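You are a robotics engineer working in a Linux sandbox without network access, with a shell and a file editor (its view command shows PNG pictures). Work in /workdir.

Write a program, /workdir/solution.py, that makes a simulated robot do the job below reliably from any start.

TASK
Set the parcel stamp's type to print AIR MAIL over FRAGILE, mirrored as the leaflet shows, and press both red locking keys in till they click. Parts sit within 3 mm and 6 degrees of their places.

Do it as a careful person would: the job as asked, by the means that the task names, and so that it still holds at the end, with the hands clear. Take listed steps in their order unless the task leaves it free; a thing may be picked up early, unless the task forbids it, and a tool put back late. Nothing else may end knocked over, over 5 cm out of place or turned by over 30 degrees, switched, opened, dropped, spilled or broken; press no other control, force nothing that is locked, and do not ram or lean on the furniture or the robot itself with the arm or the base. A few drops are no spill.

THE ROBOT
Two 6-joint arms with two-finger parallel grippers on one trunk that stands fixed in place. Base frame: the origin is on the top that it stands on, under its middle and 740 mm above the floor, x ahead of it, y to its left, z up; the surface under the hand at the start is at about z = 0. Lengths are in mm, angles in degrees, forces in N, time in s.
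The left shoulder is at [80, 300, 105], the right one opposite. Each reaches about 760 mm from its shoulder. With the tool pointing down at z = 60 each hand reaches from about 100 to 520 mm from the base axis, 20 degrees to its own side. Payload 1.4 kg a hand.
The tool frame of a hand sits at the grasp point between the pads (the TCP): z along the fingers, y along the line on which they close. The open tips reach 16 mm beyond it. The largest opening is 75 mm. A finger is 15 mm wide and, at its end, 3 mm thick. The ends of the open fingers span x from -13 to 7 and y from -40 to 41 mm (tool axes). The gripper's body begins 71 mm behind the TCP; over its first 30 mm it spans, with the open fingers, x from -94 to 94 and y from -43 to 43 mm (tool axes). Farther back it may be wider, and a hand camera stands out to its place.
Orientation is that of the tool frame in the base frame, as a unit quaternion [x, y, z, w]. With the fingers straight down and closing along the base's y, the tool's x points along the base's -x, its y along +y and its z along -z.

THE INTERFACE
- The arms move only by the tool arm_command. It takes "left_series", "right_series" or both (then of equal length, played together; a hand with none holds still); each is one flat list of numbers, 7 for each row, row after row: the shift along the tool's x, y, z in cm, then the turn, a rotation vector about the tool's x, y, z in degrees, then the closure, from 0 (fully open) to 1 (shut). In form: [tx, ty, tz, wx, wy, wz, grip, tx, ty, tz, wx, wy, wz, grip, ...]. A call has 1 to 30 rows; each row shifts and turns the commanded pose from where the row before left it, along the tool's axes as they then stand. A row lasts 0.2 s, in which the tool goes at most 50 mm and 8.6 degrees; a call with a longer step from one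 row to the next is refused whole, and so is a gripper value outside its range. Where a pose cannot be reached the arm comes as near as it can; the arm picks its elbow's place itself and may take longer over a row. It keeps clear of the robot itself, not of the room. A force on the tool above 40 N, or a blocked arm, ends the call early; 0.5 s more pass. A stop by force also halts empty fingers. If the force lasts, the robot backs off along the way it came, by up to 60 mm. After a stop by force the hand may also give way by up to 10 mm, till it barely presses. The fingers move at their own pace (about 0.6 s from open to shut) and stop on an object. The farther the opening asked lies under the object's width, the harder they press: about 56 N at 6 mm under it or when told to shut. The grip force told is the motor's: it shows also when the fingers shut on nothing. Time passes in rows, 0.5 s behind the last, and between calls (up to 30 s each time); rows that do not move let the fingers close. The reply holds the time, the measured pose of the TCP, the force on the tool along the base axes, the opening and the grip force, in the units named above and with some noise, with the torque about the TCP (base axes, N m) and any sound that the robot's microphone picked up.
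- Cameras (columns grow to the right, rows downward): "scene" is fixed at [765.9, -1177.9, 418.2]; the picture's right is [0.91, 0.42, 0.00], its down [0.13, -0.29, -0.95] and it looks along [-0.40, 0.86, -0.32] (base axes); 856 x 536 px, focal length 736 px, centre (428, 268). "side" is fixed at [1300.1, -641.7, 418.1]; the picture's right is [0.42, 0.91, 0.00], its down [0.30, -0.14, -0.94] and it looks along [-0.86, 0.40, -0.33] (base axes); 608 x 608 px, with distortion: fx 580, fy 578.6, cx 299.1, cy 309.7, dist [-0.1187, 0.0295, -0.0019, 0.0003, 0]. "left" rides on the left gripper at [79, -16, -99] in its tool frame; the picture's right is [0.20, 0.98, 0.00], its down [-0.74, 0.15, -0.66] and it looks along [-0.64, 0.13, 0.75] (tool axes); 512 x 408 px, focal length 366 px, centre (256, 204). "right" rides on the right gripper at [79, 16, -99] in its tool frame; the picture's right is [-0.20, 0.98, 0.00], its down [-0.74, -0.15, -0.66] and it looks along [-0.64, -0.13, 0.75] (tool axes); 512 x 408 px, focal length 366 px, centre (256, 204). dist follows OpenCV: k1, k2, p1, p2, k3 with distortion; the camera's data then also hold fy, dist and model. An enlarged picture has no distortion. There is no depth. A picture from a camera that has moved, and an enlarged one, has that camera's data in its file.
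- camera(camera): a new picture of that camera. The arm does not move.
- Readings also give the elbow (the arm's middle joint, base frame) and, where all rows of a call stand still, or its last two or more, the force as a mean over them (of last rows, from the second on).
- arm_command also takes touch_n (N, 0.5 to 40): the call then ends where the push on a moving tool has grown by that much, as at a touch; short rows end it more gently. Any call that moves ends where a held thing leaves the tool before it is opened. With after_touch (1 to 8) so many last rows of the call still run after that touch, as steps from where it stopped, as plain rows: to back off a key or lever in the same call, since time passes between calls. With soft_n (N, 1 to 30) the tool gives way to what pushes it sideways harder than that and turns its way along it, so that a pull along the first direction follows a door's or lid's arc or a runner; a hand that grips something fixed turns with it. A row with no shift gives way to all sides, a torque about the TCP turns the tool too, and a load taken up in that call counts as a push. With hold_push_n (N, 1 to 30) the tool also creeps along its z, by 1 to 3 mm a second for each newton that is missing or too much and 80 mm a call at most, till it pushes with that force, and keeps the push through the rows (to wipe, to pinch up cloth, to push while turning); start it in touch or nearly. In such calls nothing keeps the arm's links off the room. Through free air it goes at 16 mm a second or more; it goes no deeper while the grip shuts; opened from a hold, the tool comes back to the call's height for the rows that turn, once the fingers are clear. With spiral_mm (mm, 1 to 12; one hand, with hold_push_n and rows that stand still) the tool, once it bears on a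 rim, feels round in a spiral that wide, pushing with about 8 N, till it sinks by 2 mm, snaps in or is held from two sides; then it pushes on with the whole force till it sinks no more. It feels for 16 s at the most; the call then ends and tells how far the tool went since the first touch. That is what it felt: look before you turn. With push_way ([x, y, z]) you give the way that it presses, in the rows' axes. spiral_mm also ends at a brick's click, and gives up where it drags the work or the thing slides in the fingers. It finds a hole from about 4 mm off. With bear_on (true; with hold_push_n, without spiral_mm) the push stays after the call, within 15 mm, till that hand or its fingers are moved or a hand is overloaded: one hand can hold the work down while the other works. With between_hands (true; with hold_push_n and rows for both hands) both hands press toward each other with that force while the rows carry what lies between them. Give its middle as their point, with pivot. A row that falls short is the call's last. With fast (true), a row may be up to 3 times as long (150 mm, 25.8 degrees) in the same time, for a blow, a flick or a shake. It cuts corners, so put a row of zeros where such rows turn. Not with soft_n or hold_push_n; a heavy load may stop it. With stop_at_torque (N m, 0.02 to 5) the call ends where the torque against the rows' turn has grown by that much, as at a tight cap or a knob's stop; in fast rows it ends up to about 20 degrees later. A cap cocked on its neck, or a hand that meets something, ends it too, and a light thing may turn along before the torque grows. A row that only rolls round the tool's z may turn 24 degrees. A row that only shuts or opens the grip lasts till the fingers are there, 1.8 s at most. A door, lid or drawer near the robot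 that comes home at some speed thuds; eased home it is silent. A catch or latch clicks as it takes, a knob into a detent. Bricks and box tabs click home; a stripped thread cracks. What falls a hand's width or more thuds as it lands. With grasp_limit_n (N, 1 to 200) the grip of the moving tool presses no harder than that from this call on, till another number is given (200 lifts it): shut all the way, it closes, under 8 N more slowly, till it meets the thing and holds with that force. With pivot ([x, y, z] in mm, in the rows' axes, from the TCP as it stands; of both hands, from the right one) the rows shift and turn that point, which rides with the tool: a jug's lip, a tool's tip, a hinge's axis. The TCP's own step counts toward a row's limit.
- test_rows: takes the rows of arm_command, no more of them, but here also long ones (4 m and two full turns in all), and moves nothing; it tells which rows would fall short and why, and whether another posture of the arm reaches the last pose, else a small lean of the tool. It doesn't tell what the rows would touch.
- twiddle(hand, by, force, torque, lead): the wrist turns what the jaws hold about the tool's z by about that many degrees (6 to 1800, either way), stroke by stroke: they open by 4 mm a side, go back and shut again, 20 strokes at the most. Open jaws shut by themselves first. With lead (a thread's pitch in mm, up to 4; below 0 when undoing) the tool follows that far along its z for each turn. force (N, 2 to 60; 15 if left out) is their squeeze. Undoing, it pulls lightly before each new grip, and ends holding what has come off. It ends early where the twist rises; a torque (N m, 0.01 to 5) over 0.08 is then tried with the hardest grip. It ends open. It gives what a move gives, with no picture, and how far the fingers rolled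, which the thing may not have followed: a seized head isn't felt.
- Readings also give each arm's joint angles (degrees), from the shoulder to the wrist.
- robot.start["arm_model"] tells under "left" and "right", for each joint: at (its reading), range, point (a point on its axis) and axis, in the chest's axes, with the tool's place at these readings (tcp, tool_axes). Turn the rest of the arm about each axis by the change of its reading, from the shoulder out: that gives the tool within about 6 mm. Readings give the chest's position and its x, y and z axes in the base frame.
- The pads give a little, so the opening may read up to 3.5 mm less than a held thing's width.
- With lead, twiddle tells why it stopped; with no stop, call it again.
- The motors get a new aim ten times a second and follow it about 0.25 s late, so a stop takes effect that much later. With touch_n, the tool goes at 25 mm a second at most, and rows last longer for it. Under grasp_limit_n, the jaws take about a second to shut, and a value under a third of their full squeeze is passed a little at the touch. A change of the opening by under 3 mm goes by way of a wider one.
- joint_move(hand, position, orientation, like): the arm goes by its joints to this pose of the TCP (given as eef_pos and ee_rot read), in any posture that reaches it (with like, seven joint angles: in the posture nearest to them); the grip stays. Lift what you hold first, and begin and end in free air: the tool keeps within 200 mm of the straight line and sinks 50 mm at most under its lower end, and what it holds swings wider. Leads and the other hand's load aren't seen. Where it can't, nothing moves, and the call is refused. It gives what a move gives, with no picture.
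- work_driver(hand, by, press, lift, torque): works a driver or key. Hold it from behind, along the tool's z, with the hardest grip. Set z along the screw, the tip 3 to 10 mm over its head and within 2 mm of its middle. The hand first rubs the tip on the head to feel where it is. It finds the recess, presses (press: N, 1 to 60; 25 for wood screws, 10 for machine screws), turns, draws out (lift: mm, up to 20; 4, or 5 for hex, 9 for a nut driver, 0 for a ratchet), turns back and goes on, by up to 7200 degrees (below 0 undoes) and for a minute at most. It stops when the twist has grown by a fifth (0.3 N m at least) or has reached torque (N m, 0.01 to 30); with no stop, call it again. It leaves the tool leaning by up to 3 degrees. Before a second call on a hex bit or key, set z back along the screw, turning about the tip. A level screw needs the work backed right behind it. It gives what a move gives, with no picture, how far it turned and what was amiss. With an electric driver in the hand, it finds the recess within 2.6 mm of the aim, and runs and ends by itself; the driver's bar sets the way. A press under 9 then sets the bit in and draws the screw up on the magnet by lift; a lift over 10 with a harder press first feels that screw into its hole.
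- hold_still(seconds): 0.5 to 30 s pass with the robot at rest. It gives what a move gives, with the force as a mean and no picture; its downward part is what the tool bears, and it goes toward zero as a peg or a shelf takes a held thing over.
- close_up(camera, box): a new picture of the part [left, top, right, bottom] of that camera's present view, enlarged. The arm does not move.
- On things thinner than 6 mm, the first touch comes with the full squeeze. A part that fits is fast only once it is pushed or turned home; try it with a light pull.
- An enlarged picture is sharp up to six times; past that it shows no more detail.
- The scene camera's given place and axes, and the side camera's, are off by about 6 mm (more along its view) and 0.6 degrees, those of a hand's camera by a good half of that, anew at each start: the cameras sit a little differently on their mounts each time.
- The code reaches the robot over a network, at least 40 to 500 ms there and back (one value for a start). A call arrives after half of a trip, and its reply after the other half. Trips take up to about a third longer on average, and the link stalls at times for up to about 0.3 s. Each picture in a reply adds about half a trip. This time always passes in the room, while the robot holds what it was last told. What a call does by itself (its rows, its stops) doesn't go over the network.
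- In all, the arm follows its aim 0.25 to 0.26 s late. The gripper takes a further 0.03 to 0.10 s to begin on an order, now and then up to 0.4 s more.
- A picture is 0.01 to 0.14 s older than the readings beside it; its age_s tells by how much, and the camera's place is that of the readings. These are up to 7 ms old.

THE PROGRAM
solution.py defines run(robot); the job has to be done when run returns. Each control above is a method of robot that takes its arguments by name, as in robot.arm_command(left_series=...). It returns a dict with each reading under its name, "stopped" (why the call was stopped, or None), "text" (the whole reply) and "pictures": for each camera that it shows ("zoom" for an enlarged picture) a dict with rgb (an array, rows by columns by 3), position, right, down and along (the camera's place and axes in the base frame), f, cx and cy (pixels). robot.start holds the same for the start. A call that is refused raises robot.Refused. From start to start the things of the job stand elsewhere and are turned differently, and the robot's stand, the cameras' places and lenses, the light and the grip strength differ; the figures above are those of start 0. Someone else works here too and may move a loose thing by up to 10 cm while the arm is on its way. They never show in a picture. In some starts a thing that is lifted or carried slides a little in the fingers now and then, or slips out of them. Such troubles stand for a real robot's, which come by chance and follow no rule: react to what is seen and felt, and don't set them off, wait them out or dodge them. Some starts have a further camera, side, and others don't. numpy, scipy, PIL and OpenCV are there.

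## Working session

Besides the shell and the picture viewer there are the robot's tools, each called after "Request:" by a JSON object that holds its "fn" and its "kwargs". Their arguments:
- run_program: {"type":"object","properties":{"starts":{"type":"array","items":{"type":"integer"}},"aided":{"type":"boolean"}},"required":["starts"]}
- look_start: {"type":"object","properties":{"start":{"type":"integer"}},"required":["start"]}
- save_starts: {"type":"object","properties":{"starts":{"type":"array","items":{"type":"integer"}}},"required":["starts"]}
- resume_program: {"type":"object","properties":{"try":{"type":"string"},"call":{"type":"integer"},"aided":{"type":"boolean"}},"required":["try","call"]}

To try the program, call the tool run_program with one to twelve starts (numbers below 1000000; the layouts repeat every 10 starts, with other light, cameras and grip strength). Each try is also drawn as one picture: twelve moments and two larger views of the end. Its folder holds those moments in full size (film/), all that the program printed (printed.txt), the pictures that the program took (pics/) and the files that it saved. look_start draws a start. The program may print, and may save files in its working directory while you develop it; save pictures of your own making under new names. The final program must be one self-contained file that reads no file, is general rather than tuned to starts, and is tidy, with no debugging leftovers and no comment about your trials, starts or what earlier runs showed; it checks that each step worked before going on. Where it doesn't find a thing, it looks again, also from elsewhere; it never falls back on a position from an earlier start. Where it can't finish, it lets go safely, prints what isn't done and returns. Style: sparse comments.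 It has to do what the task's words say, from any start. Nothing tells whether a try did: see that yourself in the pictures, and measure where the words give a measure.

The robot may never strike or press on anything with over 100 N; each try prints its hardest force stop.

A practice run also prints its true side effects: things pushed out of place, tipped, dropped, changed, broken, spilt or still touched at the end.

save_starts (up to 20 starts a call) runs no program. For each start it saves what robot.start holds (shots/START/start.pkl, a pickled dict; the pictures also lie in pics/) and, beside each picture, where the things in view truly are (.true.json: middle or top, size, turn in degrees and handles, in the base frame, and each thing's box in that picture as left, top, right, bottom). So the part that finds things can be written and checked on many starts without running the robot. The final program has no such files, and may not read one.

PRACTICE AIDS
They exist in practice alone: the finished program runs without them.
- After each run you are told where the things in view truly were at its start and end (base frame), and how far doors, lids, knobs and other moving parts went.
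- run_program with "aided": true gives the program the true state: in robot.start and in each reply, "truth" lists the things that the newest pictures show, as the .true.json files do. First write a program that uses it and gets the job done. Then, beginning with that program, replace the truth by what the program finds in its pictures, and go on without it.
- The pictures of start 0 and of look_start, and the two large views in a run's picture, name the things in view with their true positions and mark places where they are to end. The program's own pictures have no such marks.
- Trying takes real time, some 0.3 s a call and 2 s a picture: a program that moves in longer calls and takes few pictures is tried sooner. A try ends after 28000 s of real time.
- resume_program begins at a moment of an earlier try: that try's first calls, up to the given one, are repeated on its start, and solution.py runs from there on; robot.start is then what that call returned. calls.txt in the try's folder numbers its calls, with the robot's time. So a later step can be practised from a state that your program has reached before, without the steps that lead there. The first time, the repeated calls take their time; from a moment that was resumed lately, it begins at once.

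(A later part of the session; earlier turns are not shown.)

```bash
cd /workdir; cat src/p8*.py
```

```text
# ---------------------------------------------------------------- what stands where

GAZE = np.array([-.39, -.08, .917])  # a line of sight, in the tool's axes, that passes well clear of the fingers
TRAY_TOP, CELL = 9, 12


class Scene:
    """Finds the stamp, the leaflet and the loose parts, and takes the arm safely among them."""

    def __init__(self, arm):
        self.arm = arm
        self.stamp = self.white = self.held = self.focus = None
        self.leaflet, self.parts, self.trays = [], [], []
        self.rows = [[] for _ in CHANNELS]  # the parts that are set, in the stamp's frame
        self.rng = np.random.default_rng(0)
        self.cells = np.moveaxis(np.mgrid[0:860:CELL, -1090:490:CELL, 0:1], 0, -1)[:, :, 0].astype(float)
        self.green = np.zeros(self.cells.shape[:2])
        self.spots = self.cells[::2, ::2].reshape(-1, 3) + (0, 0, 12)
        self.spots = self.spots[norm(self.spots - BASE, axis=1) < 790]
        self.unseen = np.ones(len(self.spots), bool)

    def fixtures(self):
        stamp = [] if self.stamp is None else [(self.stamp, *box) for box in STAMP_BOXES]
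        return robot_boxes() + stamp + self.leaflet + [part.box() for part in self.set_parts()]

    def set_parts(self):
        return [part.at(self.stamp @ part.T) for row in self.rows for part in row]

    def obstacles(self, but=None):
        """All but one part; the table is taken to be as high as it seems under that one."""
        floor = 0 if but is None else np.clip(but.bottom - self.level_at(but.place), -6, 6)
        trays = [(shift(z=floor) @ T, lo, hi) for T, lo, hi in self.trays]
        return Boxes(self.fixtures() + trays + [part.box() for part in self.parts if part is not but], floor)

    def route(self, goal, opening, beyond=()):
        """Poses that lead to a pose through free air, or None. The robot must also allow those beyond it."""
        boxes, balls = self.obstacles(), hand_balls(max(self.arm.opening, opening))
        if self.held is not None:
            balls = np.vstack([balls, (*self.held.T[:3, 3], 17)])
        ends = ik(self.arm.goal), ik(goal)

        def room(q):
            return np.array([boxes.clearance(q, balls), (apply(fk(q), balls[:, :3])[:, 2] - balls[:, 3]).min() - 20])

        tight = [(room(q) - 1.5, fk(q)[:3, 3]) for q in ends]

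        def free(a, b):
            for q in joint_steps(a, b, 15, 5):
                if (room(q) < np.min([least + norm(fk(q)[:3, 3] - end) / 5 for least, end in tight], 0).clip(max=22)).any():
                    return False
            return True

        def exits(q):
            T = fk(q)
            azimuth, radius = q[0], norm(T[:2, 3] - BASE[:2])
            raised = [shift(z=max(30, height - T[2, 3])) @ T for height in (90, 150)] + [T @ shift(z=-80)]
            drawn_in = [polar(azimuth, min(radius, r), z, tilt, q[5]) for r, z, tilt in ((420, 200, 25), (280, 170, 5))]
            first = [ik(U) for U in raised if self.arm.slack(U) > 1]
            second = [ik(U) for U in drawn_in if self.arm.slack(U) > 1]
            return [[q]] + [[q, a] for a in first + second] + [[q, a, b] for a in first for b in second]

        ways = [a + b[::-1] for a in exits(ends[0]) for b in exits(ends[1])]
        ways.sort(key=lambda way: abs(np.diff(way, axis=0)).max(1).sum() + 10 * len(way))
        known, refusals = {}, 0
        for way in ways:
            legs = {(a.tobytes(), b.tobytes()): (a, b) for a, b in zip(way, way[1:])}
            if all(known.get(name, True) for name in legs) and all(
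                    known[name] if name in known else known.setdefault(name, free(*leg)) for name, leg in legs.items()):
                poses = [fk(q) for leg in legs.values() for q in joint_steps(*leg)]
                if self.arm.allows(poses + list(beyond), opening):
                    return poses
                refusals += 1
                if refusals == (2 if beyond else 6):
                    break
        return None

    def travel(self, goal, opening=None, way=None):
        way = way or self.route(goal, self.arm.opening if opening is None else opening)
        if way is None:
            raise Setback("no free way")
        if opening is not None:
            self.arm.set_jaws(opening)
        stopped = self.arm.play(way + [goal])
        if not stopped and (np.array(gap(self.arm.T, goal)) > (6, 2.5)).any():
            self.arm.aim = self.arm.told  # from here on, the aim makes up for the sag
            stopped = self.arm.line(goal)
        if stopped:
            raise Setback(stopped)

    def facing(self, target, R, distance):
        """The tool's pose, turned as R, in which the camera has a point in good sight."""
        return pose(R, target - R @ (self.arm.calibration.mount[:3, 3] + distance * GAZE))

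    def roomy(self, T, boxes, room=25):
        return self.arm.slack(T) > 2.5 and boxes.clearance(ik(T), hand_balls(FULL_OPENING)) > room

    def find_stamp(self):
        """A first fit of the stamp, as the uncalibrated arm sees it."""
        views = []
        for azimuth, radius in ((10, 270), (10, 170), (40, 230), (-25, 230), (70, 230), (-55, 230)):
            self.travel(polar(azimuth, radius, 190 if radius > 200 else 150, 12 if radius > 200 else 0))
            views.append(self.arm.look())
            self.white = table_colour(views)
            patch = wood_patch(views[-1], self.white)
            if len(patch) < 1500:
                continue
            target = np.median(views[-1].on_level(patch, STAMP_TOP), 0)
            for tilt, roll in ((8, 0), (16, -35), (16, 35), (24, 0)):
                T = self.facing(target, polar(heading(target - BASE), 0, 0, tilt, roll)[:3, :3], 215 + 2 * tilt)
                if norm(T[:2, 3] - BASE[:2]) > 370 or not self.roomy(T, self.obstacles()):
                    continue
                self.travel(T)
                view = self.arm.look()
                patch = wood_patch(view, self.white)
                if len(patch) < 1500:
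                    break
                target, turn = np.median(view.on_level(patch, STAMP_TOP), 0), grain_heading(view, patch)
                fit = search_stamp(view, [pose(rz(turn + 90 * k), target) for k in range(4)], 42)
                if fully_seen(fit) and stamp_merit(fit) > 1.1 * stamp_merit(search_stamp(view, [fit.T @ pose(rz(180))], 0)):
                    return fit
        raise Setback("the stamp is not in sight")

    def calibrate(self):
        arm, fits, views = self.arm, [self.find_stamp()], []
        self.stamp, _ = arm.calibration.solve(fits)
        behind = pose(rz(heading(self.stamp[:3, 3] - BASE) - 90), (*self.stamp[:2, 3], 0))
        self.leaflet = leaflet_boxes(behind @ shift(y=110), 500)
        boxes, postures = self.obstacles(), []
        for _ in range(4000):
            R = rz(heading(self.stamp[:3, 3] - BASE)) @ rot(self.rng.uniform(-1, 1, 3) * (35, 35, 0)) @ DOWN
            R = R @ rz(self.rng.uniform(-100, 100))
            T = self.facing(self.stamp[:3, 3], R, self.rng.uniform(215, 330))
            if (R @ GAZE)[2] < -.7 and T[2, 3] > 125 and self.roomy(T, boxes, 35):
                postures.append(ik(T))
            if len(postures) == 300:
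                break
        used = [ik(arm.T)]
        while len(fits) < 14 and len(used) < min(24, len(postures)):
            spread = norm((np.array(postures)[:, None] - used) * (1, 1, 1, 1, 1, .35), axis=2).min(1)
            used.append(postures[spread.argmax()])
            try:
                self.travel(fk(used[-1]))
            except Setback:
                continue
            views.append(arm.look())
            fit = search_stamp(views[-1], [self.stamp], 30 if len(fits) < 5 else 12)
            if fully_seen(fit):
                fits.append(fit)
                self.stamp, _ = arm.calibration.solve(fits)
        if len(fits) < 6:
            raise Setback("the stamp cannot be measured")
        self.stamp, misfits = arm.calibration.solve(fits)
        fits = [fit for fit, misfit in zip(fits, misfits) if misfit < 2.5 * np.median(misfits)]
        self.stamp, _ = arm.calibration.solve(fits, finger_tips(views))
        return views

    def find_leaflet(self, views):
        for azimuth in (20, 50, -10, 80):
            self.travel(polar(azimuth, min(300, norm(self.stamp[:2, 3] - BASE[:2]) + 30), 260, 30))
            views = views + [self.arm.look()]
        views = [self.arm.locate(view) for view in views]
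        for view in views:
            for box in STAMP_BOXES:
                view.hide(apply(self.stamp, corners(*box)), 4)
        self.white = table_colour(views)
        T, share = search_leaflet(views[-4:], self.stamp)
        if share > .45:
            self.leaflet = leaflet_boxes(T)

    def in_sight(self, view, points, boxes):
        """Which points a view shows near enough, from a fair angle, and unhidden."""
        ray = points - view.eye
        slope = -ray[:, 2] / norm(ray, axis=1)
        good = (norm(ray, axis=1) < 560) & (slope > .45) & (slope < .94) & (ray @ view.T[:3, 2] > 50)
        for offset in ((14, 0, 0), (-14, 0, 0), (0, 14, 0), (0, -14, 0)):
            if good.any():
                good[good] = view.sees(points[good] + view.T[:3, :3] @ offset)
        good[good] = ~boxes.screens(view.eye, points[good])
        return good

    def note_trays(self, view, boxes):
        red, _, bright = view.tint(self.white)
        points = self.cells.reshape(-1, 3) + (0, 0, TRAY_TOP - 2)
        seen = self.in_sight(view, points, boxes)
        green = sample(((red < -.06) & (bright < -.25)).astype(np.float32), view.project(points[seen]))
        self.green.reshape(-1)[seen] += 2 * green - .7
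        mask = cv2.morphologyEx((self.green > 0).astype(np.uint8), cv2.MORPH_CLOSE, np.ones((3, 3)))
        count, labels = cv2.connectedComponents(mask)
        self.trays = []
        for cells in (self.cells[labels == i] for i in range(1, count)):
            (x, y), size, turn = cv2.minAreaRect(cells[:, :2].astype(np.float32))
            if len(cells) > 12 and max(size) < 420:
                half = np.array(size) / 2 + CELL / 3
                self.trays.append((pose(rz(turn), (x, y, 0)), (*-half, 0), (*half, TRAY_TOP - 1)))

    def on_stamp(self, point):
        return point[2] > STAMP_TOP / 2 and (abs(apply(inv(self.stamp), point)[:2]) < np.add(STAMP_HALF, 14)).all()

    def level_at(self, point):
        if self.on_stamp(point):
            return STAMP_TOP - CHANNEL_DEPTH / 2
        return TRAY_TOP if self.trays and Boxes(self.trays).distance(np.array([(*point[:2], 4)]))[0] < -3.9 else 0

    def close_up(self, point, but=None):
        """An enlarged picture of a point, with what is known to stand before it masked."""
        near = self.arm.zoom(point, 75)
        around = point + corners((-8, -8, -5), (8, 8, 8))
        for T, lo, hi in self.obstacles(but).boxes:
            if not self.on_stamp(point) if T is self.stamp else norm(T[:3, 3] - point) > 15 and hi[2] > TRAY_TOP - 1:
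                if Boxes([(T, lo, hi)]).screens(near.eye, around).any():
                    near.hide(apply(T, corners(lo, hi)))
        return near

    def read(self, point, level, is_key, reach=12, but=None):
        """The part near a point, or None. From afar its distance is told best by what it rests on."""
        view = self.close_up(point, but)
        part = read_part(view, self.white, point, level, is_key, reach)
        if part and norm(part.place - view.eye) > 230 and not self.on_stamp(part.place):
            ray = part.place - view.eye
            part.T[:3, 3] += ray / ray[2] * (self.level_at(part.place) - part.bottom)
        return part

    def record(self, reading):
        """Enters a reading as the part known at that place, or as a new one."""
        alike = [part for part in self.parts if (part.kind == KEY) == (reading.kind == KEY)
                 and norm(part.place - reading.place) < (15 if part.kind != reading.kind or not part.kind else 18)]
        if not alike:
            self.parts.append(reading)
            return reading
        part = min(alike, key=lambda part: norm(part.place - reading.place))
        part.adopt(reading)
        return part

    def observe(self, view, on_stamp=False):
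        """Brings the trays and the loose parts up to date with a wide picture: those on the table, or on the stamp."""
        boxes = Boxes(self.fixtures())
        self.note_trays(view, boxes)
        self.unseen &= ~self.in_sight(view, self.spots, boxes)
        for is_key, colour in enumerate(part_colours(view, self.white)):
            fresh = (colour > .5).astype(np.uint8) & view.free
            for part in [part for part in self.parts if (part.kind == KEY) == is_key]:
                scale = view.scale(part.place)
                if (fresh & view.outline(part.corners(), 7 * scale)).sum() < 8 * scale ** 2:
                    if self.in_sight(view, part.place[None], self.obstacles(part))[0]:
                        self.lose(part)
            if on_stamp:
                fresh &= view.outline(apply(self.stamp, corners(np.r_[STAMP_HALF, 0], -np.r_[STAMP_HALF, 0])))
            tried = []
            for _ in range(14):
                for part in self.parts + self.set_parts():
                    fresh &= 1 - view.outline(part.corners(), 6 * view.scale(part.place))
                seeds = [seed for seed in self.seeds(view, fresh, boxes, on_stamp) if all(norm(seed - t) > 8 for t in tried)]
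                if not seeds:
                    break
                tried.append(seeds[0])
                reading = self.read(seeds[0], self.level_at(seeds[0]), is_key, 16)
                if reading:
                    self.record(reading)

    def seeds(self, view, mask, boxes, on_stamp):
        """Where patches of a part's colour and size lie, nearest first."""
        _, _, stats, middles = cv2.connectedComponentsWithStats(cv2.morphologyEx(mask, cv2.MORPH_OPEN, np.ones((2, 2))))
        found = []
        for (_, _, width, height, area), middle in zip(stats[1:], middles[1:]):
            seed = view.on_level(middle, self.level_at(view.on_level(middle, STAMP_TOP if on_stamp else 16)) + 10)
            scale, inside = view.scale(seed), (middle > 8).all() and (middle < np.array(mask.shape[::-1]) - 8).all()
            if (inside and area > 35 * scale ** 2 and max(width, height) < 85 * scale and norm(seed - view.eye) < 600
                    and norm(seed - BASE) < 830 and seed[0] > -10 and not boxes.screens(view.eye, seed[None])[0]):
                found.append(seed)
        return sorted(found, key=lambda seed: norm(seed - view.eye))

    def lose(self, part, reach=135):
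        """Forgets a part, and that the table around it has been searched."""
        if part in self.parts:
            self.parts.remove(part)
        self.unseen |= norm((self.spots - part.place)[:, :2], axis=1) < reach
        self.focus = part.place

    def viewpoints(self, targets, nearest, farthest, count=160):
        """Safe poses, drawn at random, that have one of the targets in the picture."""
        boxes, found = self.obstacles(), []
        for _ in range(8 * count):
            target = targets[self.rng.integers(len(targets))]
            R = polar(heading(target - BASE), 0, 0, *self.rng.uniform((-25, -110), (55, 110)))[:3, :3]
            R = rot(np.r_[target[:2] - BASE[:2], 0] / norm(target[:2] - BASE[:2]) * self.rng.uniform(-35, 35)) @ R
            T = self.facing(target, R, self.rng.uniform(nearest, farthest))
            if T[2, 3] > 70 and norm(T[:2, 3] - BASE[:2]) < 560 and ik(T)[2] > 45 and self.roomy(T, boxes):
                found.append(T)
                if len(found) == count:
                    break
        return found

    def visit(self, poses, worth):
        """Goes to the pose whose picture would be worth most; False if none is worth anything."""
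        here = ik(self.arm.goal)
        rated = [(worth(self.arm.imagine(T)) / (1 + abs(ik(T) - here).max() / 300), T) for T in poses]
        for value, T in sorted(rated, key=lambda r: -r[0])[:5]:
            way = value > 0 and self.route(T, FULL_OPENING)
            if way:
                self.travel(T, FULL_OPENING, way)
                return True
        return False

    def search(self, least=0.):
        """Looks at more of the table, first near the stamp or the last loss; False if no view would add so many spots."""
        boxes = Boxes(self.fixtures())
        spots = self.spots[self.unseen & (boxes.distance(self.spots) > 6)]
        weights = np.exp(-(norm(spots - (self.stamp[:3, 3] if self.focus is None else self.focus), axis=1) / 400) ** 2)
        if not len(spots):
            return False
        poses = self.viewpoints(self.rng.choice(spots, 200, p=weights / weights.sum()), 220, 480)
        if not self.visit(poses, lambda view: weights @ self.in_sight(view, spots, boxes) - least):
            return False
        self.observe(self.arm.look())
        return True

    def reread(self, part):
        """Measures a part anew; False if it is not there."""
        reading = self.read(part.place, max(0, part.bottom), part.kind == KEY, but=part)
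        if reading is None or norm(reading.place - part.place) > 25:
            return False
        others = [other for other in self.parts if other is not part and norm(other.place - reading.place) < 10]
        if others:
            return False
        part.adopt(reading)
        return True

    def inspect(self, part):
        """Looks for a block's letter on the faces not seen yet; False if no view shows more."""
        boxes, normals = self.obstacles(part), part.unseen_faces()
        part.looks += 1

        def worth(view):
            way = (view.eye - part.place) / norm(view.eye - part.place)
            clear = way[2] > .35 and not boxes.screens(view.eye, part.place + corners((-7, -7, -4), (7, 7, 8))).any()
            return clear * (normals @ way - .42).clip(0, .25).sum()

        if part.looks > 4 or not (normals[:, 2] > -.5).any():
            return False
        if not self.visit(self.viewpoints([part.place], 190, 400, 300), worth):
            return False
        if not self.reread(part):
            self.lose(part)
        return True
```

```bash
cd /workdir; cat src/p91*.py
```

```text
# ---------------------------------------------------------------- picking up and putting down

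TIP = np.array([1.5, 0, 16])  # the middle of the fingertips' end
UP = np.array([0., 0, 1])
HOVER = 45
FLIPS = ((50, -33), (42, -33), (48, -25), (36, -33))  # pitch on the camera's side, and on the other


def level(v):
    return np.r_[v[:2], 0] / norm(v[:2])


def squared(R):
    """The nearest turn that leaves one axis upright."""
    axis = abs(R[2]).argmax()
    up = R[:, axis] * np.sign(R[2, axis])
    lean = np.cross(up, UP)
    return rot(lean / max(norm(lean), 1e-9) * math.degrees(math.asin(norm(lean)))) @ R


class Grasp:
    """The hand on a resting part. A positive pitch lowers the camera; `release` is the pitch for letting go."""

    def __init__(self, part, closing, pitch, forward=0., rise=0., release=None, final=False):
        self.part, self.pitch, self.final = part, pitch, final
        self.release = pitch if release is None else release
        self.closing = level(closing)
        R = np.column_stack([np.cross(self.closing, -UP), self.closing, -UP])
        tip = part.place + forward * R[:, 0] + rise * UP
        R = R @ ry(-pitch)
        self.T = pose(R, tip - R @ TIP)
        self.way = (UP - R[:, 2]) / norm(UP - R[:, 2])
        self.width = part.size[abs(self.closing @ part.T[:3, :3]).argmax()]

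    def above(self, distance=HOVER):
        return shift(*self.way * distance) @ self.T

    def hold(self):
        """The part's pose in the tool's frame."""
        return inv(self.T) @ self.part.T


def setting_grasps(part):
    """Grasps that leave the part's foot free for the channel, and its side free for its neighbour."""
    for T in part.frames():
        for pitch in (24, 16, 32, 6, 40) if T[2, 2] > .9 else ():
            s, c = math.sin(math.radians(pitch)), math.cos(math.radians(pitch))
            heel = 5.5 * c + 11 * (1 - s) * math.tan(math.radians(43.3 - pitch))
            yield Grasp(part.at(T), T[:3, 1], pitch, max(0, heel + 1.2 - part.size[0] / 2),
                        10.5 + 5.5 * s - part.size[2] / 2, final=True)


def turning_grasps(part):
    """Grasps from which the part can be tipped so that its face comes nearer to the top."""
    R = part.T[:3, :3]
    faces = [] if R[2, 2] > .5 else [R[:, 2]] if R[2, 2] > -.5 else [R[:, 0], R[:, 1], -R[:, 0], -R[:, 1]]
    for face, (low, high) in itertools.product(faces, FLIPS):
        yield Grasp(part, np.cross(-UP, face), low, release=high)
        yield Grasp(part, np.cross(UP, face), high, release=low)


def carrying_grasps(part):
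    for axis, side in itertools.product(range(3), (-1, 1)):
        if abs(part.T[2, axis]) < .5:
            for pitch in (10, 25, -5, -20, 38, 46, 52, 56):
                for forward, rise in ((0, 1), (4, 3), (-4, 2), (6, 6))[:4 if pitch > 30 else 3]:
                    yield Grasp(part, side * part.T[:3, axis], pitch, forward, rise, min(pitch, max(pitch - 15, 25)))


class Hand:
    """Gets a part into the grip that suits its place, turning it on the table as often as that takes."""

    def __init__(self, scene):
        self.scene, self.arm = scene, scene.arm
        self.table = [(0, 0), BASE[:2], scene.stamp[:2, 3]]
        self.grasp = None

    def ease(self, poses, boxes, opening):
        """From 0 to 2, by the room and the joints' play left in these poses; 0 if one of them cannot be taken."""
        slack = min(self.arm.slack(T) for T in poses)
        if slack < 1:
            return 0
        balls = hand_balls(opening)
        room = min(boxes.clearance(ik(T), balls) for T in poses)
        return 0 if room < 1 else min(slack, 15) / 15 + min(room, 5) / 5

    def rate(self, grasp, boxes, slot):
        grasp.ease = 0
        for play in (16, 10, 5):
            ease = self.ease([grasp.T, grasp.above(15), grasp.above()], boxes, grasp.width + play) * (.7 + .3 * play / 16)
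            if ease > grasp.ease:
                grasp.ease, grasp.opening = ease, grasp.width + play
            if not ease and self.arm.slack(grasp.T) < 1 or ease > 1.6:
                break
        if grasp.ease and grasp.final:
            T = slot @ inv(grasp.hold())
            grasp.ease = min(grasp.ease, .6 + (self.ease([T, shift(z=35) @ T], boxes, 26) or -.6))
        return grasp.ease

    def useful_grasps(self, part):
        return list(turning_grasps(part)) or (list(setting_grasps(part)) if part.kind else [])

    def plan(self, part, slot):
        """The best grasp, and where to let go unless it is the final one."""
        boxes, here = self.scene.obstacles(part), ik(self.arm.goal)

        def merit(grasp):
            usual = 24 if grasp.final else grasp.release
            tipped = 0 if grasp.final or abs(grasp.pitch - grasp.release) < 45 else abs(grasp.pitch - grasp.release) / 80
            return grasp.ease + tipped - abs(grasp.pitch - usual) / 80 * grasp.final - abs(ik(grasp.T) - here).max() / 400

        for grasps in (self.useful_grasps(part), carrying_grasps(part)):
            ranked = sorted((g for g in grasps if self.rate(g, boxes, slot)), key=merit, reverse=True)[:40]
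            allowed = (g for g in ranked if self.scene.route(g.above(), g.opening, [shift(z=-1.5) @ g.T]))
            for grasp in itertools.islice(allowed, 6):
                grasp.rest = None if grasp.final else self.resting_place(grasp, boxes, slot)
                if grasp.final or grasp.rest is not None:
                    return grasp
        return None

    @staticmethod
    def awkwardness(spots, boxes):
        room, radius = boxes.distance(spots * (1, 1, 0) + (0, 0, 5)), norm(spots[:, :2] - BASE[:2], axis=1)
        return (70 - room).clip(0) / 25 + ((radius - 320) / 120) ** 2

    def free_spots(self, boxes, near):
        """Places of bare table, the handiest first."""
        scene = self.scene
        self.table += [part.place[:2] for part in scene.parts if part.kind]
        hull = cv2.convexHull(np.array(self.table, np.float32))
        self.table = list(hull[:, 0])
        spots = scene.spots[~scene.unseen & (norm(scene.spots - BASE, axis=1) < 540)]
        spots = np.array([spot for spot in spots if cv2.pointPolygonTest(hull, tuple(spot[:2]), True) > 10] + [near])
        spots = spots[boxes.distance(spots * (1, 1, 0) + (0, 0, 5)) > 32]
        chosen = []
        for spot in spots[np.argsort(norm(spots - near, axis=1) / 250 + self.awkwardness(spots, boxes))]:
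            if all(norm(spot - other) > 55 for other in chosen):
                chosen.append(spot)
        return chosen[:14]

    def resting_place(self, grasp, boxes, slot, least=0):
        """The tool's pose for putting a part down so that the next grasp is an easy one."""
        hold, best = grasp.hold(), (least, None)
        tipped = grasp.T[:3, :3] @ ry(grasp.pitch - grasp.release)
        for spot in self.free_spots(boxes, grasp.part.place):
            for turn in range(0, 360, 15):
                T = self.over_table(pose(rz(turn) @ tipped, spot - rz(turn) @ tipped @ hold[:3, 3]), grasp.part.at(hold))
                ease = self.ease([T, shift(z=HOVER) @ T], boxes, grasp.width + 12)
                if ease <= max(0, best[0]):
                    continue
                after = grasp.part.at(pose(squared((T @ hold)[:3, :3]), (T @ hold)[:3, 3]))
                after.T[2, 3] -= after.bottom
                if after.kind is None and after.T[2, 2] > -.5:
                    after.kind = BLANK
                ease = min(ease, max((self.rate(g, boxes, slot) for g in self.useful_grasps(after)), default=ease))
                best = max(best, (ease - abs(wrap(turn)) / 2000, T), key=lambda b: b[0])
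            if best[0] > 1.6:
                break
        return best[1]

    @staticmethod
    def over_table(T, held):
        """The pose at which a held part just touches the table."""
        return shift(z=-apply(T @ held.T, corners(-held.size / 2, held.size / 2))[:, 2].min()) @ T

    def follow(self, grasp, part):
        """The same grasp on a part that has been measured anew."""
        frame = min(part.frames(), key=lambda T: gap(T, grasp.part.T)[1])
        if gap(frame, grasp.part.T)[1] > 15 or part.kind != grasp.part.kind:
            raise Setback("the part does not lie as it seemed")
        turn = wrap(heading(frame[:3, :3] @ grasp.part.T[:3, :3].T @ grasp.closing) - heading(grasp.closing))
        move = pose(rz(turn), frame[:3, 3]) @ shift(*-grasp.part.place)
        grasp.T, grasp.part, grasp.closing = move @ grasp.T, part.at(frame), rz(turn) @ grasp.closing

    def find_again(self, part):
        """A close look at a part and at what lies around it."""
        scene, kind = self.scene, part.kind
        self.arm.steady()
        found = scene.reread(part)
        if not found:
            scene.lose(part)
        for other in scene.parts:
            if found and other is not part and norm(other.place - part.place) < 50:
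                scene.reread(other)
        scene.observe(self.arm.look())
        if part not in scene.parts or part.kind != kind:
            raise Setback("the part is not where it was")

    def approach(self, part, slot):
        """Hovers over a part till the plan for it holds in a close look."""
        scene, looked = self.scene, False
        for _ in range(5):
            grasp = self.plan(part, slot)
            if grasp is None:
                return None
            grasp.part = grasp.part.at(grasp.part.T)
            distance, angle = gap(self.arm.goal, grasp.above())
            if looked and distance < 14 and angle < 12:
                return grasp
            scene.travel(grasp.above(), grasp.opening)
            self.find_again(part)
            looked = True
        raise Setback("no grasp holds")

    def take(self, grasp, part):
        arm, scene = self.arm, self.scene
        arm.set_jaws(grasp.opening)
        stopped = arm.line(grasp.above(30), 20) or arm.line(grasp.above(9), 12)
        arm.steady()
        try:
            if stopped or not scene.reread(part):
                raise Setback(stopped or "the part is not between the fingers")
            self.follow(grasp, part)
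        except Setback:
            arm.line(grasp.above())
            raise
        arm.settle(grasp.T, .8)
        hold = inv(arm.T) @ grasp.part.T
        arm.jaws(0)
        across = abs(hold[1, :3]).argmax()
        lean = np.cross(hold[:3, across] * np.sign(hold[1, across]), (0, 1, 0))
        part.T = pose(rot(np.degrees(lean)) @ hold[:3, :3], hold[:3, 3] * (1, 0, 1))
        if not -3.5 < arm.opening - grasp.width < 2.5:
            part.T = grasp.part.T
            arm.jaws(grasp.opening)
            arm.line(grasp.above())
            raise Setback("the fingers missed the part")
        scene.parts.remove(part)
        scene.held, self.grasp = part, grasp
        arm.line(grasp.above(), 20)
        self.check_hold()

    def feel_hold(self):
        if self.arm.opening < 8:
            self.scene.lose(self.scene.held.at(self.arm.T), 200)
            self.scene.held = None
            raise Setback("the part slipped out")

    def check_hold(self, view=None):
        """Measures how the held part sits."""
        arm, part = self.arm, self.scene.held
        self.feel_hold()
        view = view or arm.zoom(apply(arm.T, part.place), 52)
        T, quality = fit_held(view, self.scene.white, part)
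        if quality > 1:
            part.T = T
        return quality

    def put_down(self, T):
        arm, scene = self.arm, self.scene
        scene.travel(shift(z=25) @ T)
        self.check_hold()
        part = scene.held
        T = self.over_table(T, part)
        arm.line(shift(z=-1) @ T, 10)
        self.let_go(arm.opening + 12)
        part.T = pose(squared(part.T[:3, :3]), part.place)
        part.T[2, 3] -= part.bottom
        scene.parts.append(part)

    def let_go(self, opening):
        arm, part = self.arm, self.scene.held
        part.T, self.scene.held = arm.T @ part.T, None
        arm.jaws(opening)
        way = UP - arm.goal[:3, 2]
        arm.line(shift(*way / norm(way) * HOVER) @ arm.goal, 20)

    def lay_aside(self, slot):
        """Puts the held part back on the table."""
        scene, grasp = self.scene, self.grasp
        rest = self.resting_place(grasp, scene.obstacles(), slot, least=-1)
        if rest is None:
            raise Setback("no room to put the part down")
        self.put_down(rest)

    def plan_drag(self, part):
        """The pose of the shut hand on a part's top, and the way to draw it to a handier place."""
        boxes, top = self.scene.obstacles(part), part.corners()[:, 2].max()
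        tips, foot = corners((-4, -3, 16), (7, 3, 16)), part.corners() * (1, 1, 0) + (0, 0, part.bottom + 4)
        ways = [rz(turn)[:, 0] * length for turn in range(0, 360, 15) for length in (30, 60)]
        ways = [way for way in ways if boxes.distance(np.vstack([foot + t * way for t in (.25, .5, .75, 1)])).min() > 1.5]
        now = self.awkwardness(part.place[None], boxes)[0]
        gains = [(now - self.awkwardness((part.place + way)[None], boxes)[0], way) for way in ways]
        best = 0, None, None
        for gain, way in sorted((g for g in gains if g[0] > 0), key=lambda g: -g[0])[:8]:
            for tilt, roll, skew in itertools.product((0, 20, 35, *range(45, 70, 3)), (0, 45, 60, 75, 90), (0, 15, -15)):
                for side in (-1, 1):
                    R = polar(heading(part.place - BASE) + skew, 0, 0, tilt, side * roll)[:3, :3]
                    heights = tips @ R[2]
                    touch = tips[heights < heights.min() + .5].mean(0)
                    T = pose(R, (*(part.place - 3 * level(way))[:2], top) - R @ touch)
                    ease = self.ease([shift(z=-1) @ T, shift(*way) @ T, shift(*way / 2) @ T, shift(z=30) @ T], boxes, 0)
                    best = max(best, (ease - tilt / 400, T, way), key=lambda b: b[0])
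            if best[0] > 1.3:
                break
        if best[1] is None:
            raise Setback("the part is out of reach")
        return best[1:]

    def drag(self, part):
        """Draws a part that cannot be grasped over the table, with the fingertips on its top."""
        scene, arm = self.scene, self.arm
        for height in (40, 18):
            scene.travel(shift(z=height) @ self.plan_drag(part)[0], 0)
            self.find_again(part)
        T, way = self.plan_drag(part)
        scene.travel(shift(z=10) @ T)
        arm.steady()
        arm.settle(shift(z=6) @ T, 1.2)
        arm.line(shift(z=-12) @ arm.goal, 4)
        arm.line(shift(*way) @ arm.goal, 5)
        arm.line(shift(z=35) @ arm.goal, 10)
        start = part.place.copy()
        arm.steady()
        for share in (1, .6, .2):
            part.T[:3, 3] = start + share * way
            if scene.reread(part):
                return
        scene.lose(part)

    def fetch(self, part, slot):
        """One pick: True if the part is now held as it is to be set."""
        grasp = self.approach(part, slot)
        if grasp is None:
            self.drag(part)
            return False
        self.take(grasp, part)
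        if not grasp.final:
            self.put_down(grasp.rest)
        return grasp.final
```

```bash
cd /workdir; cat src/p92*.py src/p93*.py; cat dev/dbg.py dev/watch.py dev/e18.py dev/e19.py dev/build.py dev/ck.py
```

```text
# ---------------------------------------------------------------- setting the type

TEXT = ([*"AIR", BLANK, *"MAIL", KEY], [*"FRAGILE", KEY])  # each row from the end at the stamp's +x
TYPE_PITCH = 16.22
GIVE = .1  # mm that the arm bends, unread, for each newton
HARDEST_PRESS = 33


def slot_of(row, index):
    """A part's place in the stamp's frame."""
    middle, half = CHANNELS[row]
    if TEXT[row][index] == KEY:
        return shift(KEY_SIZE[0] / 2 + .6 - half, middle, KEY_SIZE[2] / 2 - CHANNEL_DEPTH)
    return shift(half - TYPE_PITCH * (index + .5) - .1, middle, TYPE_SIZE[2] / 2 - CHANNEL_DEPTH)


class Setter:
    """Sets a held part in its channel. Places are in the stamp's frame, as the last close look showed it."""

    def __init__(self, hand):
        self.hand, self.scene, self.arm = hand, hand.scene, hand.arm
        self.stamp = self.scene.stamp
        self.locked = [False] * len(TEXT)

    def held_at(self):
        return inv(self.stamp) @ self.arm.T @ self.scene.held.T

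    def tool_for(self, T):
        return self.stamp @ T @ inv(self.scene.held.T)

    def measure(self, slot):
        """A close look at the stamp around a slot."""
        scene = self.scene
        view = self.arm.zoom(apply(scene.stamp, (slot[0, 3] - 12, slot[1, 3] / 3, 0)), 115)
        bare = copy.copy(view)
        for part in scene.set_parts() + scene.parts + ([scene.held.at(view.hand @ scene.held.T)] if scene.held else []):
            bare.hide(part.corners(), 2 * view.scale(scene.stamp[:3, 3]))
        fit = fit_rails(bare, scene.stamp)
        if fit.quality() < .5:
            raise Setback("the stamp is not where it was")
        self.stamp, self.fit = fit.T, fit
        scene.stamp = pose(rz(heading(fit.T[:, 0])), fit.T[:3, 3])
        return view

    def standing(self, view, part):
        """Where a picture shows a part that stands in a channel, and how well that explains it."""
        colour, lettered, found = part_colours(view, self.scene.white)[part.kind == KEY], part.kind in STROKES, []
        for x in (0, -3, 3):
            fit = fit_cuboid(view, colour, self.stamp @ shift(x) @ part.T, part.size, lettered,
                             (4, .6, .1, .3, .5, .6), self.stamp[:3, :3])
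            found.append((fit.quality(), inv(self.stamp) @ fit.T))
        quality, T = max(found, key=lambda f: f[0])
        return T, quality

    def press(self, T):
        """Lowers the part onto a place from just above the rails; gives the height at which it bears."""
        arm = self.arm
        above = self.tool_for(shift(z=CHANNEL_DEPTH + 4) @ T)
        arm.line(shift(z=above[2, 3] - arm.T[2, 3]) @ arm.goal, 6)
        arm.settle(above, .6, 4)
        self.hand.feel_hold()
        arm.nudge(self.tool_for(shift(z=-3) @ T), mm=3)
        self.hand.feel_hold()
        return self.held_at()[2, 3] + GIVE * max(0, arm.force[2])

    def seat(self, T, offsets):
        """Tries a place and others close by till the part goes down between the rails."""
        heights = {}
        for offset in offsets:
            heights[offset] = self.press(shift(*offset) @ T)
            best = min(heights, key=heights.get)
            if heights[best] < max(T[2, 3] + 3.5, max(heights.values()) - 4):
                if best == offset or self.press(shift(*best) @ T) < heights[best] + 2:
                    return
        raise Setback("the part does not go into the channel")

    def check_grip(self, slot):
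        """Whether the fingers, as they hold the part now, will stay off the rails and the neighbours."""
        T, balls = self.tool_for(slot), hand_balls(17)
        rails = Boxes([(self.stamp @ shift(z=-2), *box) for box in STAMP_BOXES] + self.scene.leaflet)
        types = Boxes([part.at(self.stamp @ part.T).box() for row in self.scene.rows for part in row] + self.scene.leaflet)
        if self.arm.slack(T) < 0 or min(rails.clearance(ik(T), balls), types.clearance(ik(T), balls) + .8) < 0:
            raise Setback("the part has shifted in the fingers")

    def hover(self, T, slot):
        hand, scene = self.hand, self.scene
        self.stamp = scene.stamp
        self.check_grip(slot)
        scene.travel(self.tool_for(shift(z=CHANNEL_DEPTH + 22) @ T))
        hand.feel_hold()
        self.arm.line(self.tool_for(shift(z=CHANNEL_DEPTH + 7) @ T), 8)
        hand.feel_hold()
        hand.check_hold(self.measure(slot))
        self.check_grip(slot)

    def slide(self, x):
        """Eases the seated part along the channel."""
        for _ in range(4):
            at = self.held_at()
            if abs(x - at[0, 3]) < .5:
                break
            self.arm.line(shift(*self.stamp[:3, 0] * np.clip(x - at[0, 3], -7, 7)) @ self.arm.goal, 3)

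    def unload(self):
        lag = self.arm.T[2, 3] - self.arm.goal[2, 3]
        self.arm.line(shift(z=max(0, lag - 1)) @ self.arm.goal, 3)

    def set_block(self, row, slot):
        self.hover(shift(-5) @ slot, slot)
        self.seat(shift(-5) @ slot, [(0, y) for y in (0, -1.8, 1.8, -3.5, 3.5)])
        self.unload()
        self.slide(slot[0, 3])
        if TEXT[row][len(self.scene.rows[row]) + 1] == KEY:
            T, quality = self.standing(self.measure(slot), self.scene.held.at(slot))
            if quality > .6:
                self.slide(self.held_at()[0, 3] + slot[0, 3] - T[0, 3])
        self.release(row, slot)

    def set_key(self, row, slot):
        """The key comes in from the side, so that it meets the last block and not its top."""
        arm, heard = self.arm, self.arm.clicks
        self.hover(shift(-6) @ slot, slot)
        self.seat(slot, [(.6, 0), (1.5, 0), (1, -1.8), (1, 1.8), (2.4, 0), (-.6, 0)])
        self.unload()
        self.slide(slot[0, 3])
        self.locked[row] = self.press_home(heard)
        self.release(row, slot)

    def press_home(self, heard):
        """Presses down till it clicks, and eases off; False if the hardest press brings no click."""
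        arm, light = self.arm, self.arm.goal
        for _ in range(10):
            if arm.clicks > heard or arm.force[2] > HARDEST_PRESS or arm.line(shift(z=-2.5) @ arm.goal, 2.5):
                break
        arm.line(light, 5)
        return arm.clicks > heard

    def release(self, row, slot):
        scene, part = self.scene, self.scene.held
        self.arm.jaws(26)
        scene.held, part.T = None, slot
        scene.rows[row].append(part)
        self.arm.line(shift(z=30) @ self.arm.goal, 12)
        T, quality = self.standing(self.measure(slot), part)


# ---------------------------------------------------------------- the job

class Job:
    def __init__(self, robot):
        self.arm = Arm(robot)
        self.scene = Scene(self.arm)
        self.hand = self.setter = None
        self.resurveys = 0

    def prepare(self):
        arm, scene = self.arm, self.scene
        arm.park_left()
        arm.line(polar(0, 300, 170, 5))
        scene.find_leaflet(scene.calibrate())
        while scene.search(3):
            pass
        self.hand = Hand(scene)
        self.setter = Setter(self.hand)

    def name_blank(self):
        """A block is the blank if it has no letter on any side, or none on top while all letters are found."""
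        scene = self.scene
        known = [part.kind for part in scene.parts + scene.set_parts()]
        wanted = [kind for row in TEXT for kind in row if kind in STROKES]
        complete = all(known.count(kind) >= wanted.count(kind) for kind in wanted)
        for part in sorted((part for part in scene.parts if part.kind is None), key=lambda part: -len(part.bare)):
            unseen = part.unseen_faces()
            if not len(unseen) or complete and unseen[0, 2] < .5 and len(part.bare) > 1:
                part.kind = BLANK
                part.face_toward(UP)
                return True
        return False

    def find(self, kind):
        """A loose part of a kind, else a block that has to be turned over to show its letter."""
        scene = self.scene
        while True:
            alike = [part for part in scene.parts if part.kind == kind]
            if alike:
                return min(alike, key=lambda part: 300 * part.setbacks + norm(part.place - scene.stamp[:3, 3]))
            unread = [part for part in scene.parts if part.kind is None and kind != KEY]
            unread.sort(key=lambda part: (part.setbacks, norm(part.place - self.arm.T[:3, 3])))
            if any(scene.inspect(part) for part in unread) or kind == BLANK and self.name_blank() or scene.search(.3):
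                continue
            for part in unread:
                if len(part.unseen_faces()) and part.setbacks < 3:
                    part.face_toward(part.unseen_faces()[0])
                    return part
            if self.resurveys == 3:
                raise Unfinished(f"no {kind} is to be found")
            self.resurveys += 1
            scene.unseen[:] = True

    def step(self, row):
        """One pick toward the next place in a row."""
        index = len(self.scene.rows[row])
        kind, slot = TEXT[row][index], slot_of(row, index)
        part = self.find(kind)
        part.setbacks += 1
        part.looks = 0
        if self.hand.fetch(part, self.scene.stamp @ slot):
            (self.setter.set_key if kind == KEY else self.setter.set_block)(row, slot)
        part.setbacks -= 1

    def recover(self):
        """Gets the hand clear and empty after a setback."""
        arm, scene = self.arm, self.scene
        arm.line(shift(z=25) @ arm.T, 10)
        if scene.held:
            self.hand.feel_hold()
            self.hand.lay_aside(scene.stamp @ slot_of(0, 4))

    def fill(self, row):
        troubled = False
        for _ in range(16):
            count = len(self.scene.rows[row])
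            try:
                if troubled:
                    self.recover()
                troubled = False
                self.step(row)
            except Setback:
                troubled = True
            if len(self.scene.rows[row]) > count:
                return
        raise Unfinished("the next part cannot be set")

    def work(self):
        for row, text in enumerate(TEXT):
            while len(self.scene.rows[row]) < len(text):
                self.fill(row)


class Unfinished(Exception):
    """The job cannot go on."""


import pickle,time
class Dbg:
    LOG=[]; tag=None; t0=0; truth={}
def note(*a):
    print(f'[{len(Dbg.LOG)} c{Dbg.calls} {time.process_time()-Dbg.t0:.0f}s]',*[np.round(x,2) if isinstance(x,(np.ndarray,float,np.floating)) else x for x in a])
class Spy:
    def __init__(s,robot): s.r=robot; s.start=robot.start; s.Refused=robot.Refused; Dbg.calls=0; Dbg.t0=time.process_time()
    def __getattr__(s,k):
        f=getattr(s.r,k)
        def g(**kw):
            Dbg.calls+=1; r=f(**kw)
            if r.get('truth'): Dbg.truth=r['truth']
            return r
        return g
_look=Arm.look
def _lk(s,box=None):
    v=_look(s,box); Dbg.LOG.append(dict(T=v.T,told=v.told,open=v.opening,tag=Dbg.tag,hand=v.hand,call=Dbg.calls)); return v
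Arm.look=_lk
def pdesc(p):
    up=abs(p.T[2,:3]).argmax()
    return f"{p.kind}@{p.place.round().astype(int).tolist()} {'xyz'[up]}{'+' if p.T[2,up]>0 else '-'} yaw{heading(p.T[:,0 if up else 1]):.0f}"
def dump(sc,name='log.pkl'):
    arm=sc.arm
    pickle.dump(dict(log=Dbg.LOG,white=sc.white,stamp=sc.stamp,leaflet=sc.leaflet,x=arm.calibration.x,mount=arm.calibration.mount,trays=sc.trays,green=sc.green,unseen=sc.unseen,parts=[(p.kind,p.T,p.bare) for p in sc.parts]),open(name,'wb'))
import io,base64,zlib
class _P(pickle.Pickler):
    def persistent_id(s,o):
        if isinstance(o,Spy): return 'robot'
        if isinstance(o,type) and globals().get(o.__name__) is o and o.__module__==Spy.__module__: return o.__name__
        if isinstance(o,np.ndarray) and o.ndim==3 and o.shape[:2]==(408,512): return 'none'
def checkpoint(obj):
    f=io.BytesIO(); _P(f,4).dump((obj,Dbg.calls)); open(f'ck_{Dbg.calls:04d}.z','wb').write(zlib.compress(f.getvalue()))
def restore(robot):
    class U(pickle.Unpickler):
        def persistent_load(s,n): return robot if n=='robot' else None if n=='none' else globals()[n]
    obj,Dbg.calls=U(io.BytesIO(zlib.decompress(base64.b64decode(STATE)))).load(); return obj
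STATE=None
def watch(cls,name,fmt=None):
    f=getattr(cls,name)
    def g(s,*a,**k):
        try: r=f(s,*a,**k)
        except Setback as e: note('!',name,e); raise
        x=fmt(s,r,*a,**k) if fmt else [r]
        if x: note(name,*x)
        return r
    setattr(cls,name,g)
watch(Scene,'reread',lambda s,r,p:(r,pdesc(p),round(p.bottom,1)))
watch(Scene,'lose',lambda s,r,p,*a:(pdesc(p),))
watch(Scene,'inspect',lambda s,r,p:r and (pdesc(p),sorted(p.bare)))
watch(Hand,'plan',lambda s,g,p,*a:(p.kind,g and f'final={g.final} p{g.pitch}>{g.release} o{g.opening:.0f} e{g.ease:.1f}'))
watch(Hand,'plan_drag',lambda s,r,p:(ik(r[0]).round(),r[1].round()))
watch(Hand,'check_hold',lambda s,q,*a:(q,s.arm.opening,s.scene.held.place.round(1),np.degrees(np.arcsin((s.arm.T@s.scene.held.T)[2,:3].clip(-1,1))).round()))
watch(Setter,'press',lambda s,h,T:(T[:2,3].round(1),'h',h,s.held_at()[:2,3].round(1),'F',s.arm.force[2]))
watch(Setter,'measure',lambda s,v,*a:(s.fit.quality(),s.stamp[:3,3].round(1),heading(s.stamp[:,0])))
watch(Setter,'slide',lambda s,r,x:(x,s.held_at()[:3,3].round(1)))
watch(Setter,'standing',lambda s,r,v,p:(p.kind,(r[0][:3,3]-p.place).round(1),rotvec(r[0]).round(),r[1]))
watch(Setter,'press_home',lambda s,r,*a:(r,s.arm.force))
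watch(Job,'find',lambda s,r,k:(k,pdesc(r)))
watch(Job,'recover')
_step=Job.step
def _st(s,row):
    try: _step(s,row)
    except Setback as e: note('!! SETBACK',e); raise
    checkpoint(s)
Job.step=_st
_note=Arm.note
def _nt(s,r):
    _note(s,r)
    if r.get('stopped'): note('STOP',r['stopped'])
    for l in r.get('text','').splitlines():
        if not l.startswith(('left','right_','right joints','stops so','chest','clock')) and l.strip() and 'pic' not in l: note('TEXT',l[:150])
Arm.note=_nt

_allows=Arm.allows
def _al(s,*a):
    r=_allows(s,*a)
    if not r: note('refused')
    return r
Arm.allows=_al
def run(robot):
    robot=Spy(robot); j=Job(robot); sc=j.scene
    try:
        j.prepare(); note([pdesc(p) for p in sc.parts]); checkpoint(j)
        while len(sc.rows[0])<9: j.fill(0)
    finally: dump(sc)
def run(robot):
    robot=Spy(robot); j=restore(robot); sc=j.scene; arm=j.arm; st=j.setter; Dbg.LOG=[]
    slot=slot_of(0,8); key=sc.rows[0][-1]
    def log(r=None):
        note(r,apply(inv(st.stamp)@arm.T,(7,0,16)).round(1),apply(inv(st.stamp)@arm.goal,(7,0,16))[2],arm.force.round(),arm.clicks)
    def look(): arm.zoom(apply(st.stamp,(-55,12,10)),70)
    try:
        R=st.stamp[:3,:3]@DOWN@ry(-10); top=apply(st.stamp,slot[:3,3]+(-1,0,10)); T=pose(R,top-R@(7,0,16))
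        arm.set_jaws(0); arm.line(shift(z=14)@T,8); arm.settle(shift(z=6)@T); log(); look(); light=arm.goal
        for k in range(16):
            r=arm.line(shift(z=-2.5)@arm.goal,2.5); log(r)
            if arm.clicks or r: break
            if k==5: look()
        look(); arm.line(light,5); log(); arm.line(shift(z=20)@arm.goal); look()
    finally: dump(sc)
import sys,glob,base64
args=sys.argv[1:]; ck=[a for a in args if a.endswith('.z')]
parts=sorted(glob.glob('/workdir/src/p[0-9]*.py'))+['/workdir/dev/'+a for a in args if a not in ck]
s=''.join(open(p).read() for p in parts)
if ck: s+='\nSTATE="%s"\n'%base64.b64encode(open(ck[0],'rb').read()).decode()
compile(s,'solution.py','exec'); open('/workdir/solution.py','w').write(s)
from lib import *
import zlib,io
class FakeRobot:
    class Refused(Exception): pass
def loadck(path):
    class U(pickle.Unpickler):
        def persistent_load(s,n): return FakeRobot if n=='robot' else None if n=='none' else globals()[n]
    obj,calls=U(io.BytesIO(zlib.decompress(open(path,'rb').read()))).load(); return obj
def pdesc(p):
    up=abs(p.T[2,:3]).argmax()
    return f"{p.kind}@{p.place.round().astype(int).tolist()} {'xyz'[up]}{'+' if p.T[2,up]>0 else '-'} yaw{heading(p.T[:,0 if up else 1]):.0f}"
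```

```bash
cd /workdir; cat runs/024_start0/printed.txt | head -40; ls runs/024_start0 runs/024_start0/pics | head -30; wc -l runs/024_start0/calls.txt; tail -5 runs/024_start0/calls.txt; grep -c test_rows runs/023_start0/calls.txt; tail -40 runs/023_start0/printed.txt | cut -c1-200
```

```text
[0 c610 0s] None [-71.8  -5.6  30.5] 48.38 [-0. -0.  0.] 0
[1 c612 0s] None [-72.5  -6.9  28.6] 45.88 [-0. -0.  1.] 0
[1 c613 0s] None [-73.3  -7.1  25.1] 43.38 [ 0. -1.  2.] 0
[1 c614 0s] None [-72.9  -6.6  22.5] 40.88 [-0. -0.  1.] 0
[1 c615 0s] None [-73.1  -7.3  20. ] 38.38 [2. 1. 2.] 0
[1 c616 0s] None [-73.1  -7.2  17.3] 35.88 [2. 0. 1.] 0
[1 c617 0s] None [-73.   -6.7  15.2] 33.38 [-1. -0.  0.] 0
[2 c619 0s] None [-72.8  -6.5  13.8] 30.88 [-0. -1.  2.] 0
[2 c620 0s] None [-72.4  -5.8  11.1] 28.38 [-0. -0.  2.] 0
[2 c621 0s] None [-73.   -6.4   7.7] 25.88 [ 0. -1.  2.] 0
[2 c622 0s] None [-73.   -6.1   5.6] 23.38 [ 1. -1.  2.] 0
[2 c623 0s] None [-73.1  -6.3   2.9] 20.88 [4. 1. 4.] 0
[2 c624 0s] None [-73.1  -6.3   2.4] 18.38 [4. 2. 9.] 0
[2 c625 0s] None [-72.5  -6.8   1.9] 15.88 [ 3.  1. 14.] 0
[2 c626 0s] None [-72.7  -6.5   1.2] 13.38 [ 2.  1. 20.] 0
[2 c627 0s] None [-73.2  -8.   -0.6] 10.88 [ 1. -0. 23.] 0
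[2 c628 0s] None [-73.9  -8.   -1.3] 8.38 [ 2.  0. 26.] 0
[3 c630 0s] None [-73.8  -5.7  27.8] 48.38 [ 1. -0. -1.] 0
runs/024_start0:
calls.txt
film
film.png
log.pkl
pics
printed.txt
solution.py

runs/024_start0/pics:
659_zoom.json
659_zoom.png
664_zoom.json
664_zoom.png
671_zoom.json
671_zoom.png
682_zoom.json
682_zoom.png
685_zoom.json
685_zoom.png
632 runs/024_start0/calls.txt
628 872.7 s arm_command
629 872.8 s close_up
630 875.4 s arm_command
631 876.5 s arm_command
632 876.7 s close_up
113
[148 c504 160s] reread True L@[614, -235, 14] z+ yaw-51 3.0
[150 c507 162s] plan L final=True p40>40 o36 e1.3
[151 c511 164s] reread True L@[614, -238, 15] z+ yaw-51 4.2
[152 c516 164s] check_hold 1.87 19.2 [ 2.8  0.1 17.6] [ 0.  0. 90.]
[153 c520 165s] measure 0.59 [ 386.6 -256.9   75.3] -46.29
[153 c520 165s] check_hold 1.66 19.2 [ 3.1  0.6 17.2] [-1. -0. 90.]
[153 c524 165s] press [-54.2  20. ] h 4.82 [-51.6  19.6] F 10.7
[153 c527 165s] slide -49.15 [-49.3  19.5   4.5]
[154 c528 166s] ! measure the stamp is not where it was
[154 c528 166s] !! SETBACK the stamp is not where it was
[155 c532 166s] check_hold 1.85 19.1 [ 2.8 -0.1 17.5] [ 0.  0. 90.]
[155 c535 167s] recover None
[155 c535 167s] find L L@[361, -420, 11] z+ yaw-52
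[155 c536 167s] plan L final=True p24>24 o36 e2.0
[156 c539 168s] reread True L@[361, -418, 10] z+ yaw-53 -0.6
[158 c542 171s] plan L final=True p24>24 o36 e2.0
[159 c545 172s] reread True L@[360, -418, 11] z+ yaw-53 0.2
[160 c551 172s] check_hold 1.84 19.2 [ 1.3 -0.1 17.6] [ 1.  0. 89.]
[161 c555 173s] measure 0.82 [ 386.2 -256.3   75.5] -46.43
[161 c555 173s] check_hold 1.83 19.2 [ 1.4  0.1 17.6] [-1. -0. 89.]
[161 c559 173s] press [-54.2  20. ] h 4.13 [-54.9  20. ] F 9.8
[161 c561 173s] slide -49.15 [-48.9  19.7   3.9]
[162 c562 174s] measure 0.75 [ 386.4 -256.8   76. ] -46.61
[162 c562 174s] standing L [ 1.1 -0.1  0. ] [ 0.  1. -0.] 0.91
[162 c564 174s] slide -50.58 [-50.4  20.2   3.8]
[163 c567 175s] measure 0.72 [ 386.2 -256.6   74.3] -46.36
[163 c567 175s] standing L [ 0.5  0.2 -0. ] [-0. -1. -0.] 0.77
[163 c567 175s] find key key@[514, -350, 10] z+ yaw-3
[163 c568 175s] plan key final=True p16>16 o36 e2.0
[164 c571 176s] reread True key@[511, -346, 9] z+ yaw177 -0.9
[166 c574 177s] plan key final=True p6>6 o36 e1.8
[167 c577 178s] reread True key@[510, -346, 10] z+ yaw177 -0.4
[168 c583 178s] check_hold 1.82 18.6 [-3.5 -0.4 17.5] [ 1. -0. 89.]
[169 c587 179s] measure 0.76 [ 385.1 -255.3   75.8] -46.45
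[169 c587 179s] check_hold 1.73 18.6 [-3.3 -0.4 17.6] [-2. -0. 88.]
[169 c593 179s] press [-64.4  20. ] h 2.99 [-65.1  19.1] F 4.8
[169 c594 179s] slide -65.0 [-64.8  19.1   3.2]
[169 c604 180s] press_home False [-3.9 -1.6 -0.9]
[170 c607 181s] measure 0.85 [ 385.2 -255.1   75.6] -46.43
[170 c607 181s] standing key [ 0.8 -0.4  0. ] [ 0. -1.  0.] 0.65
```

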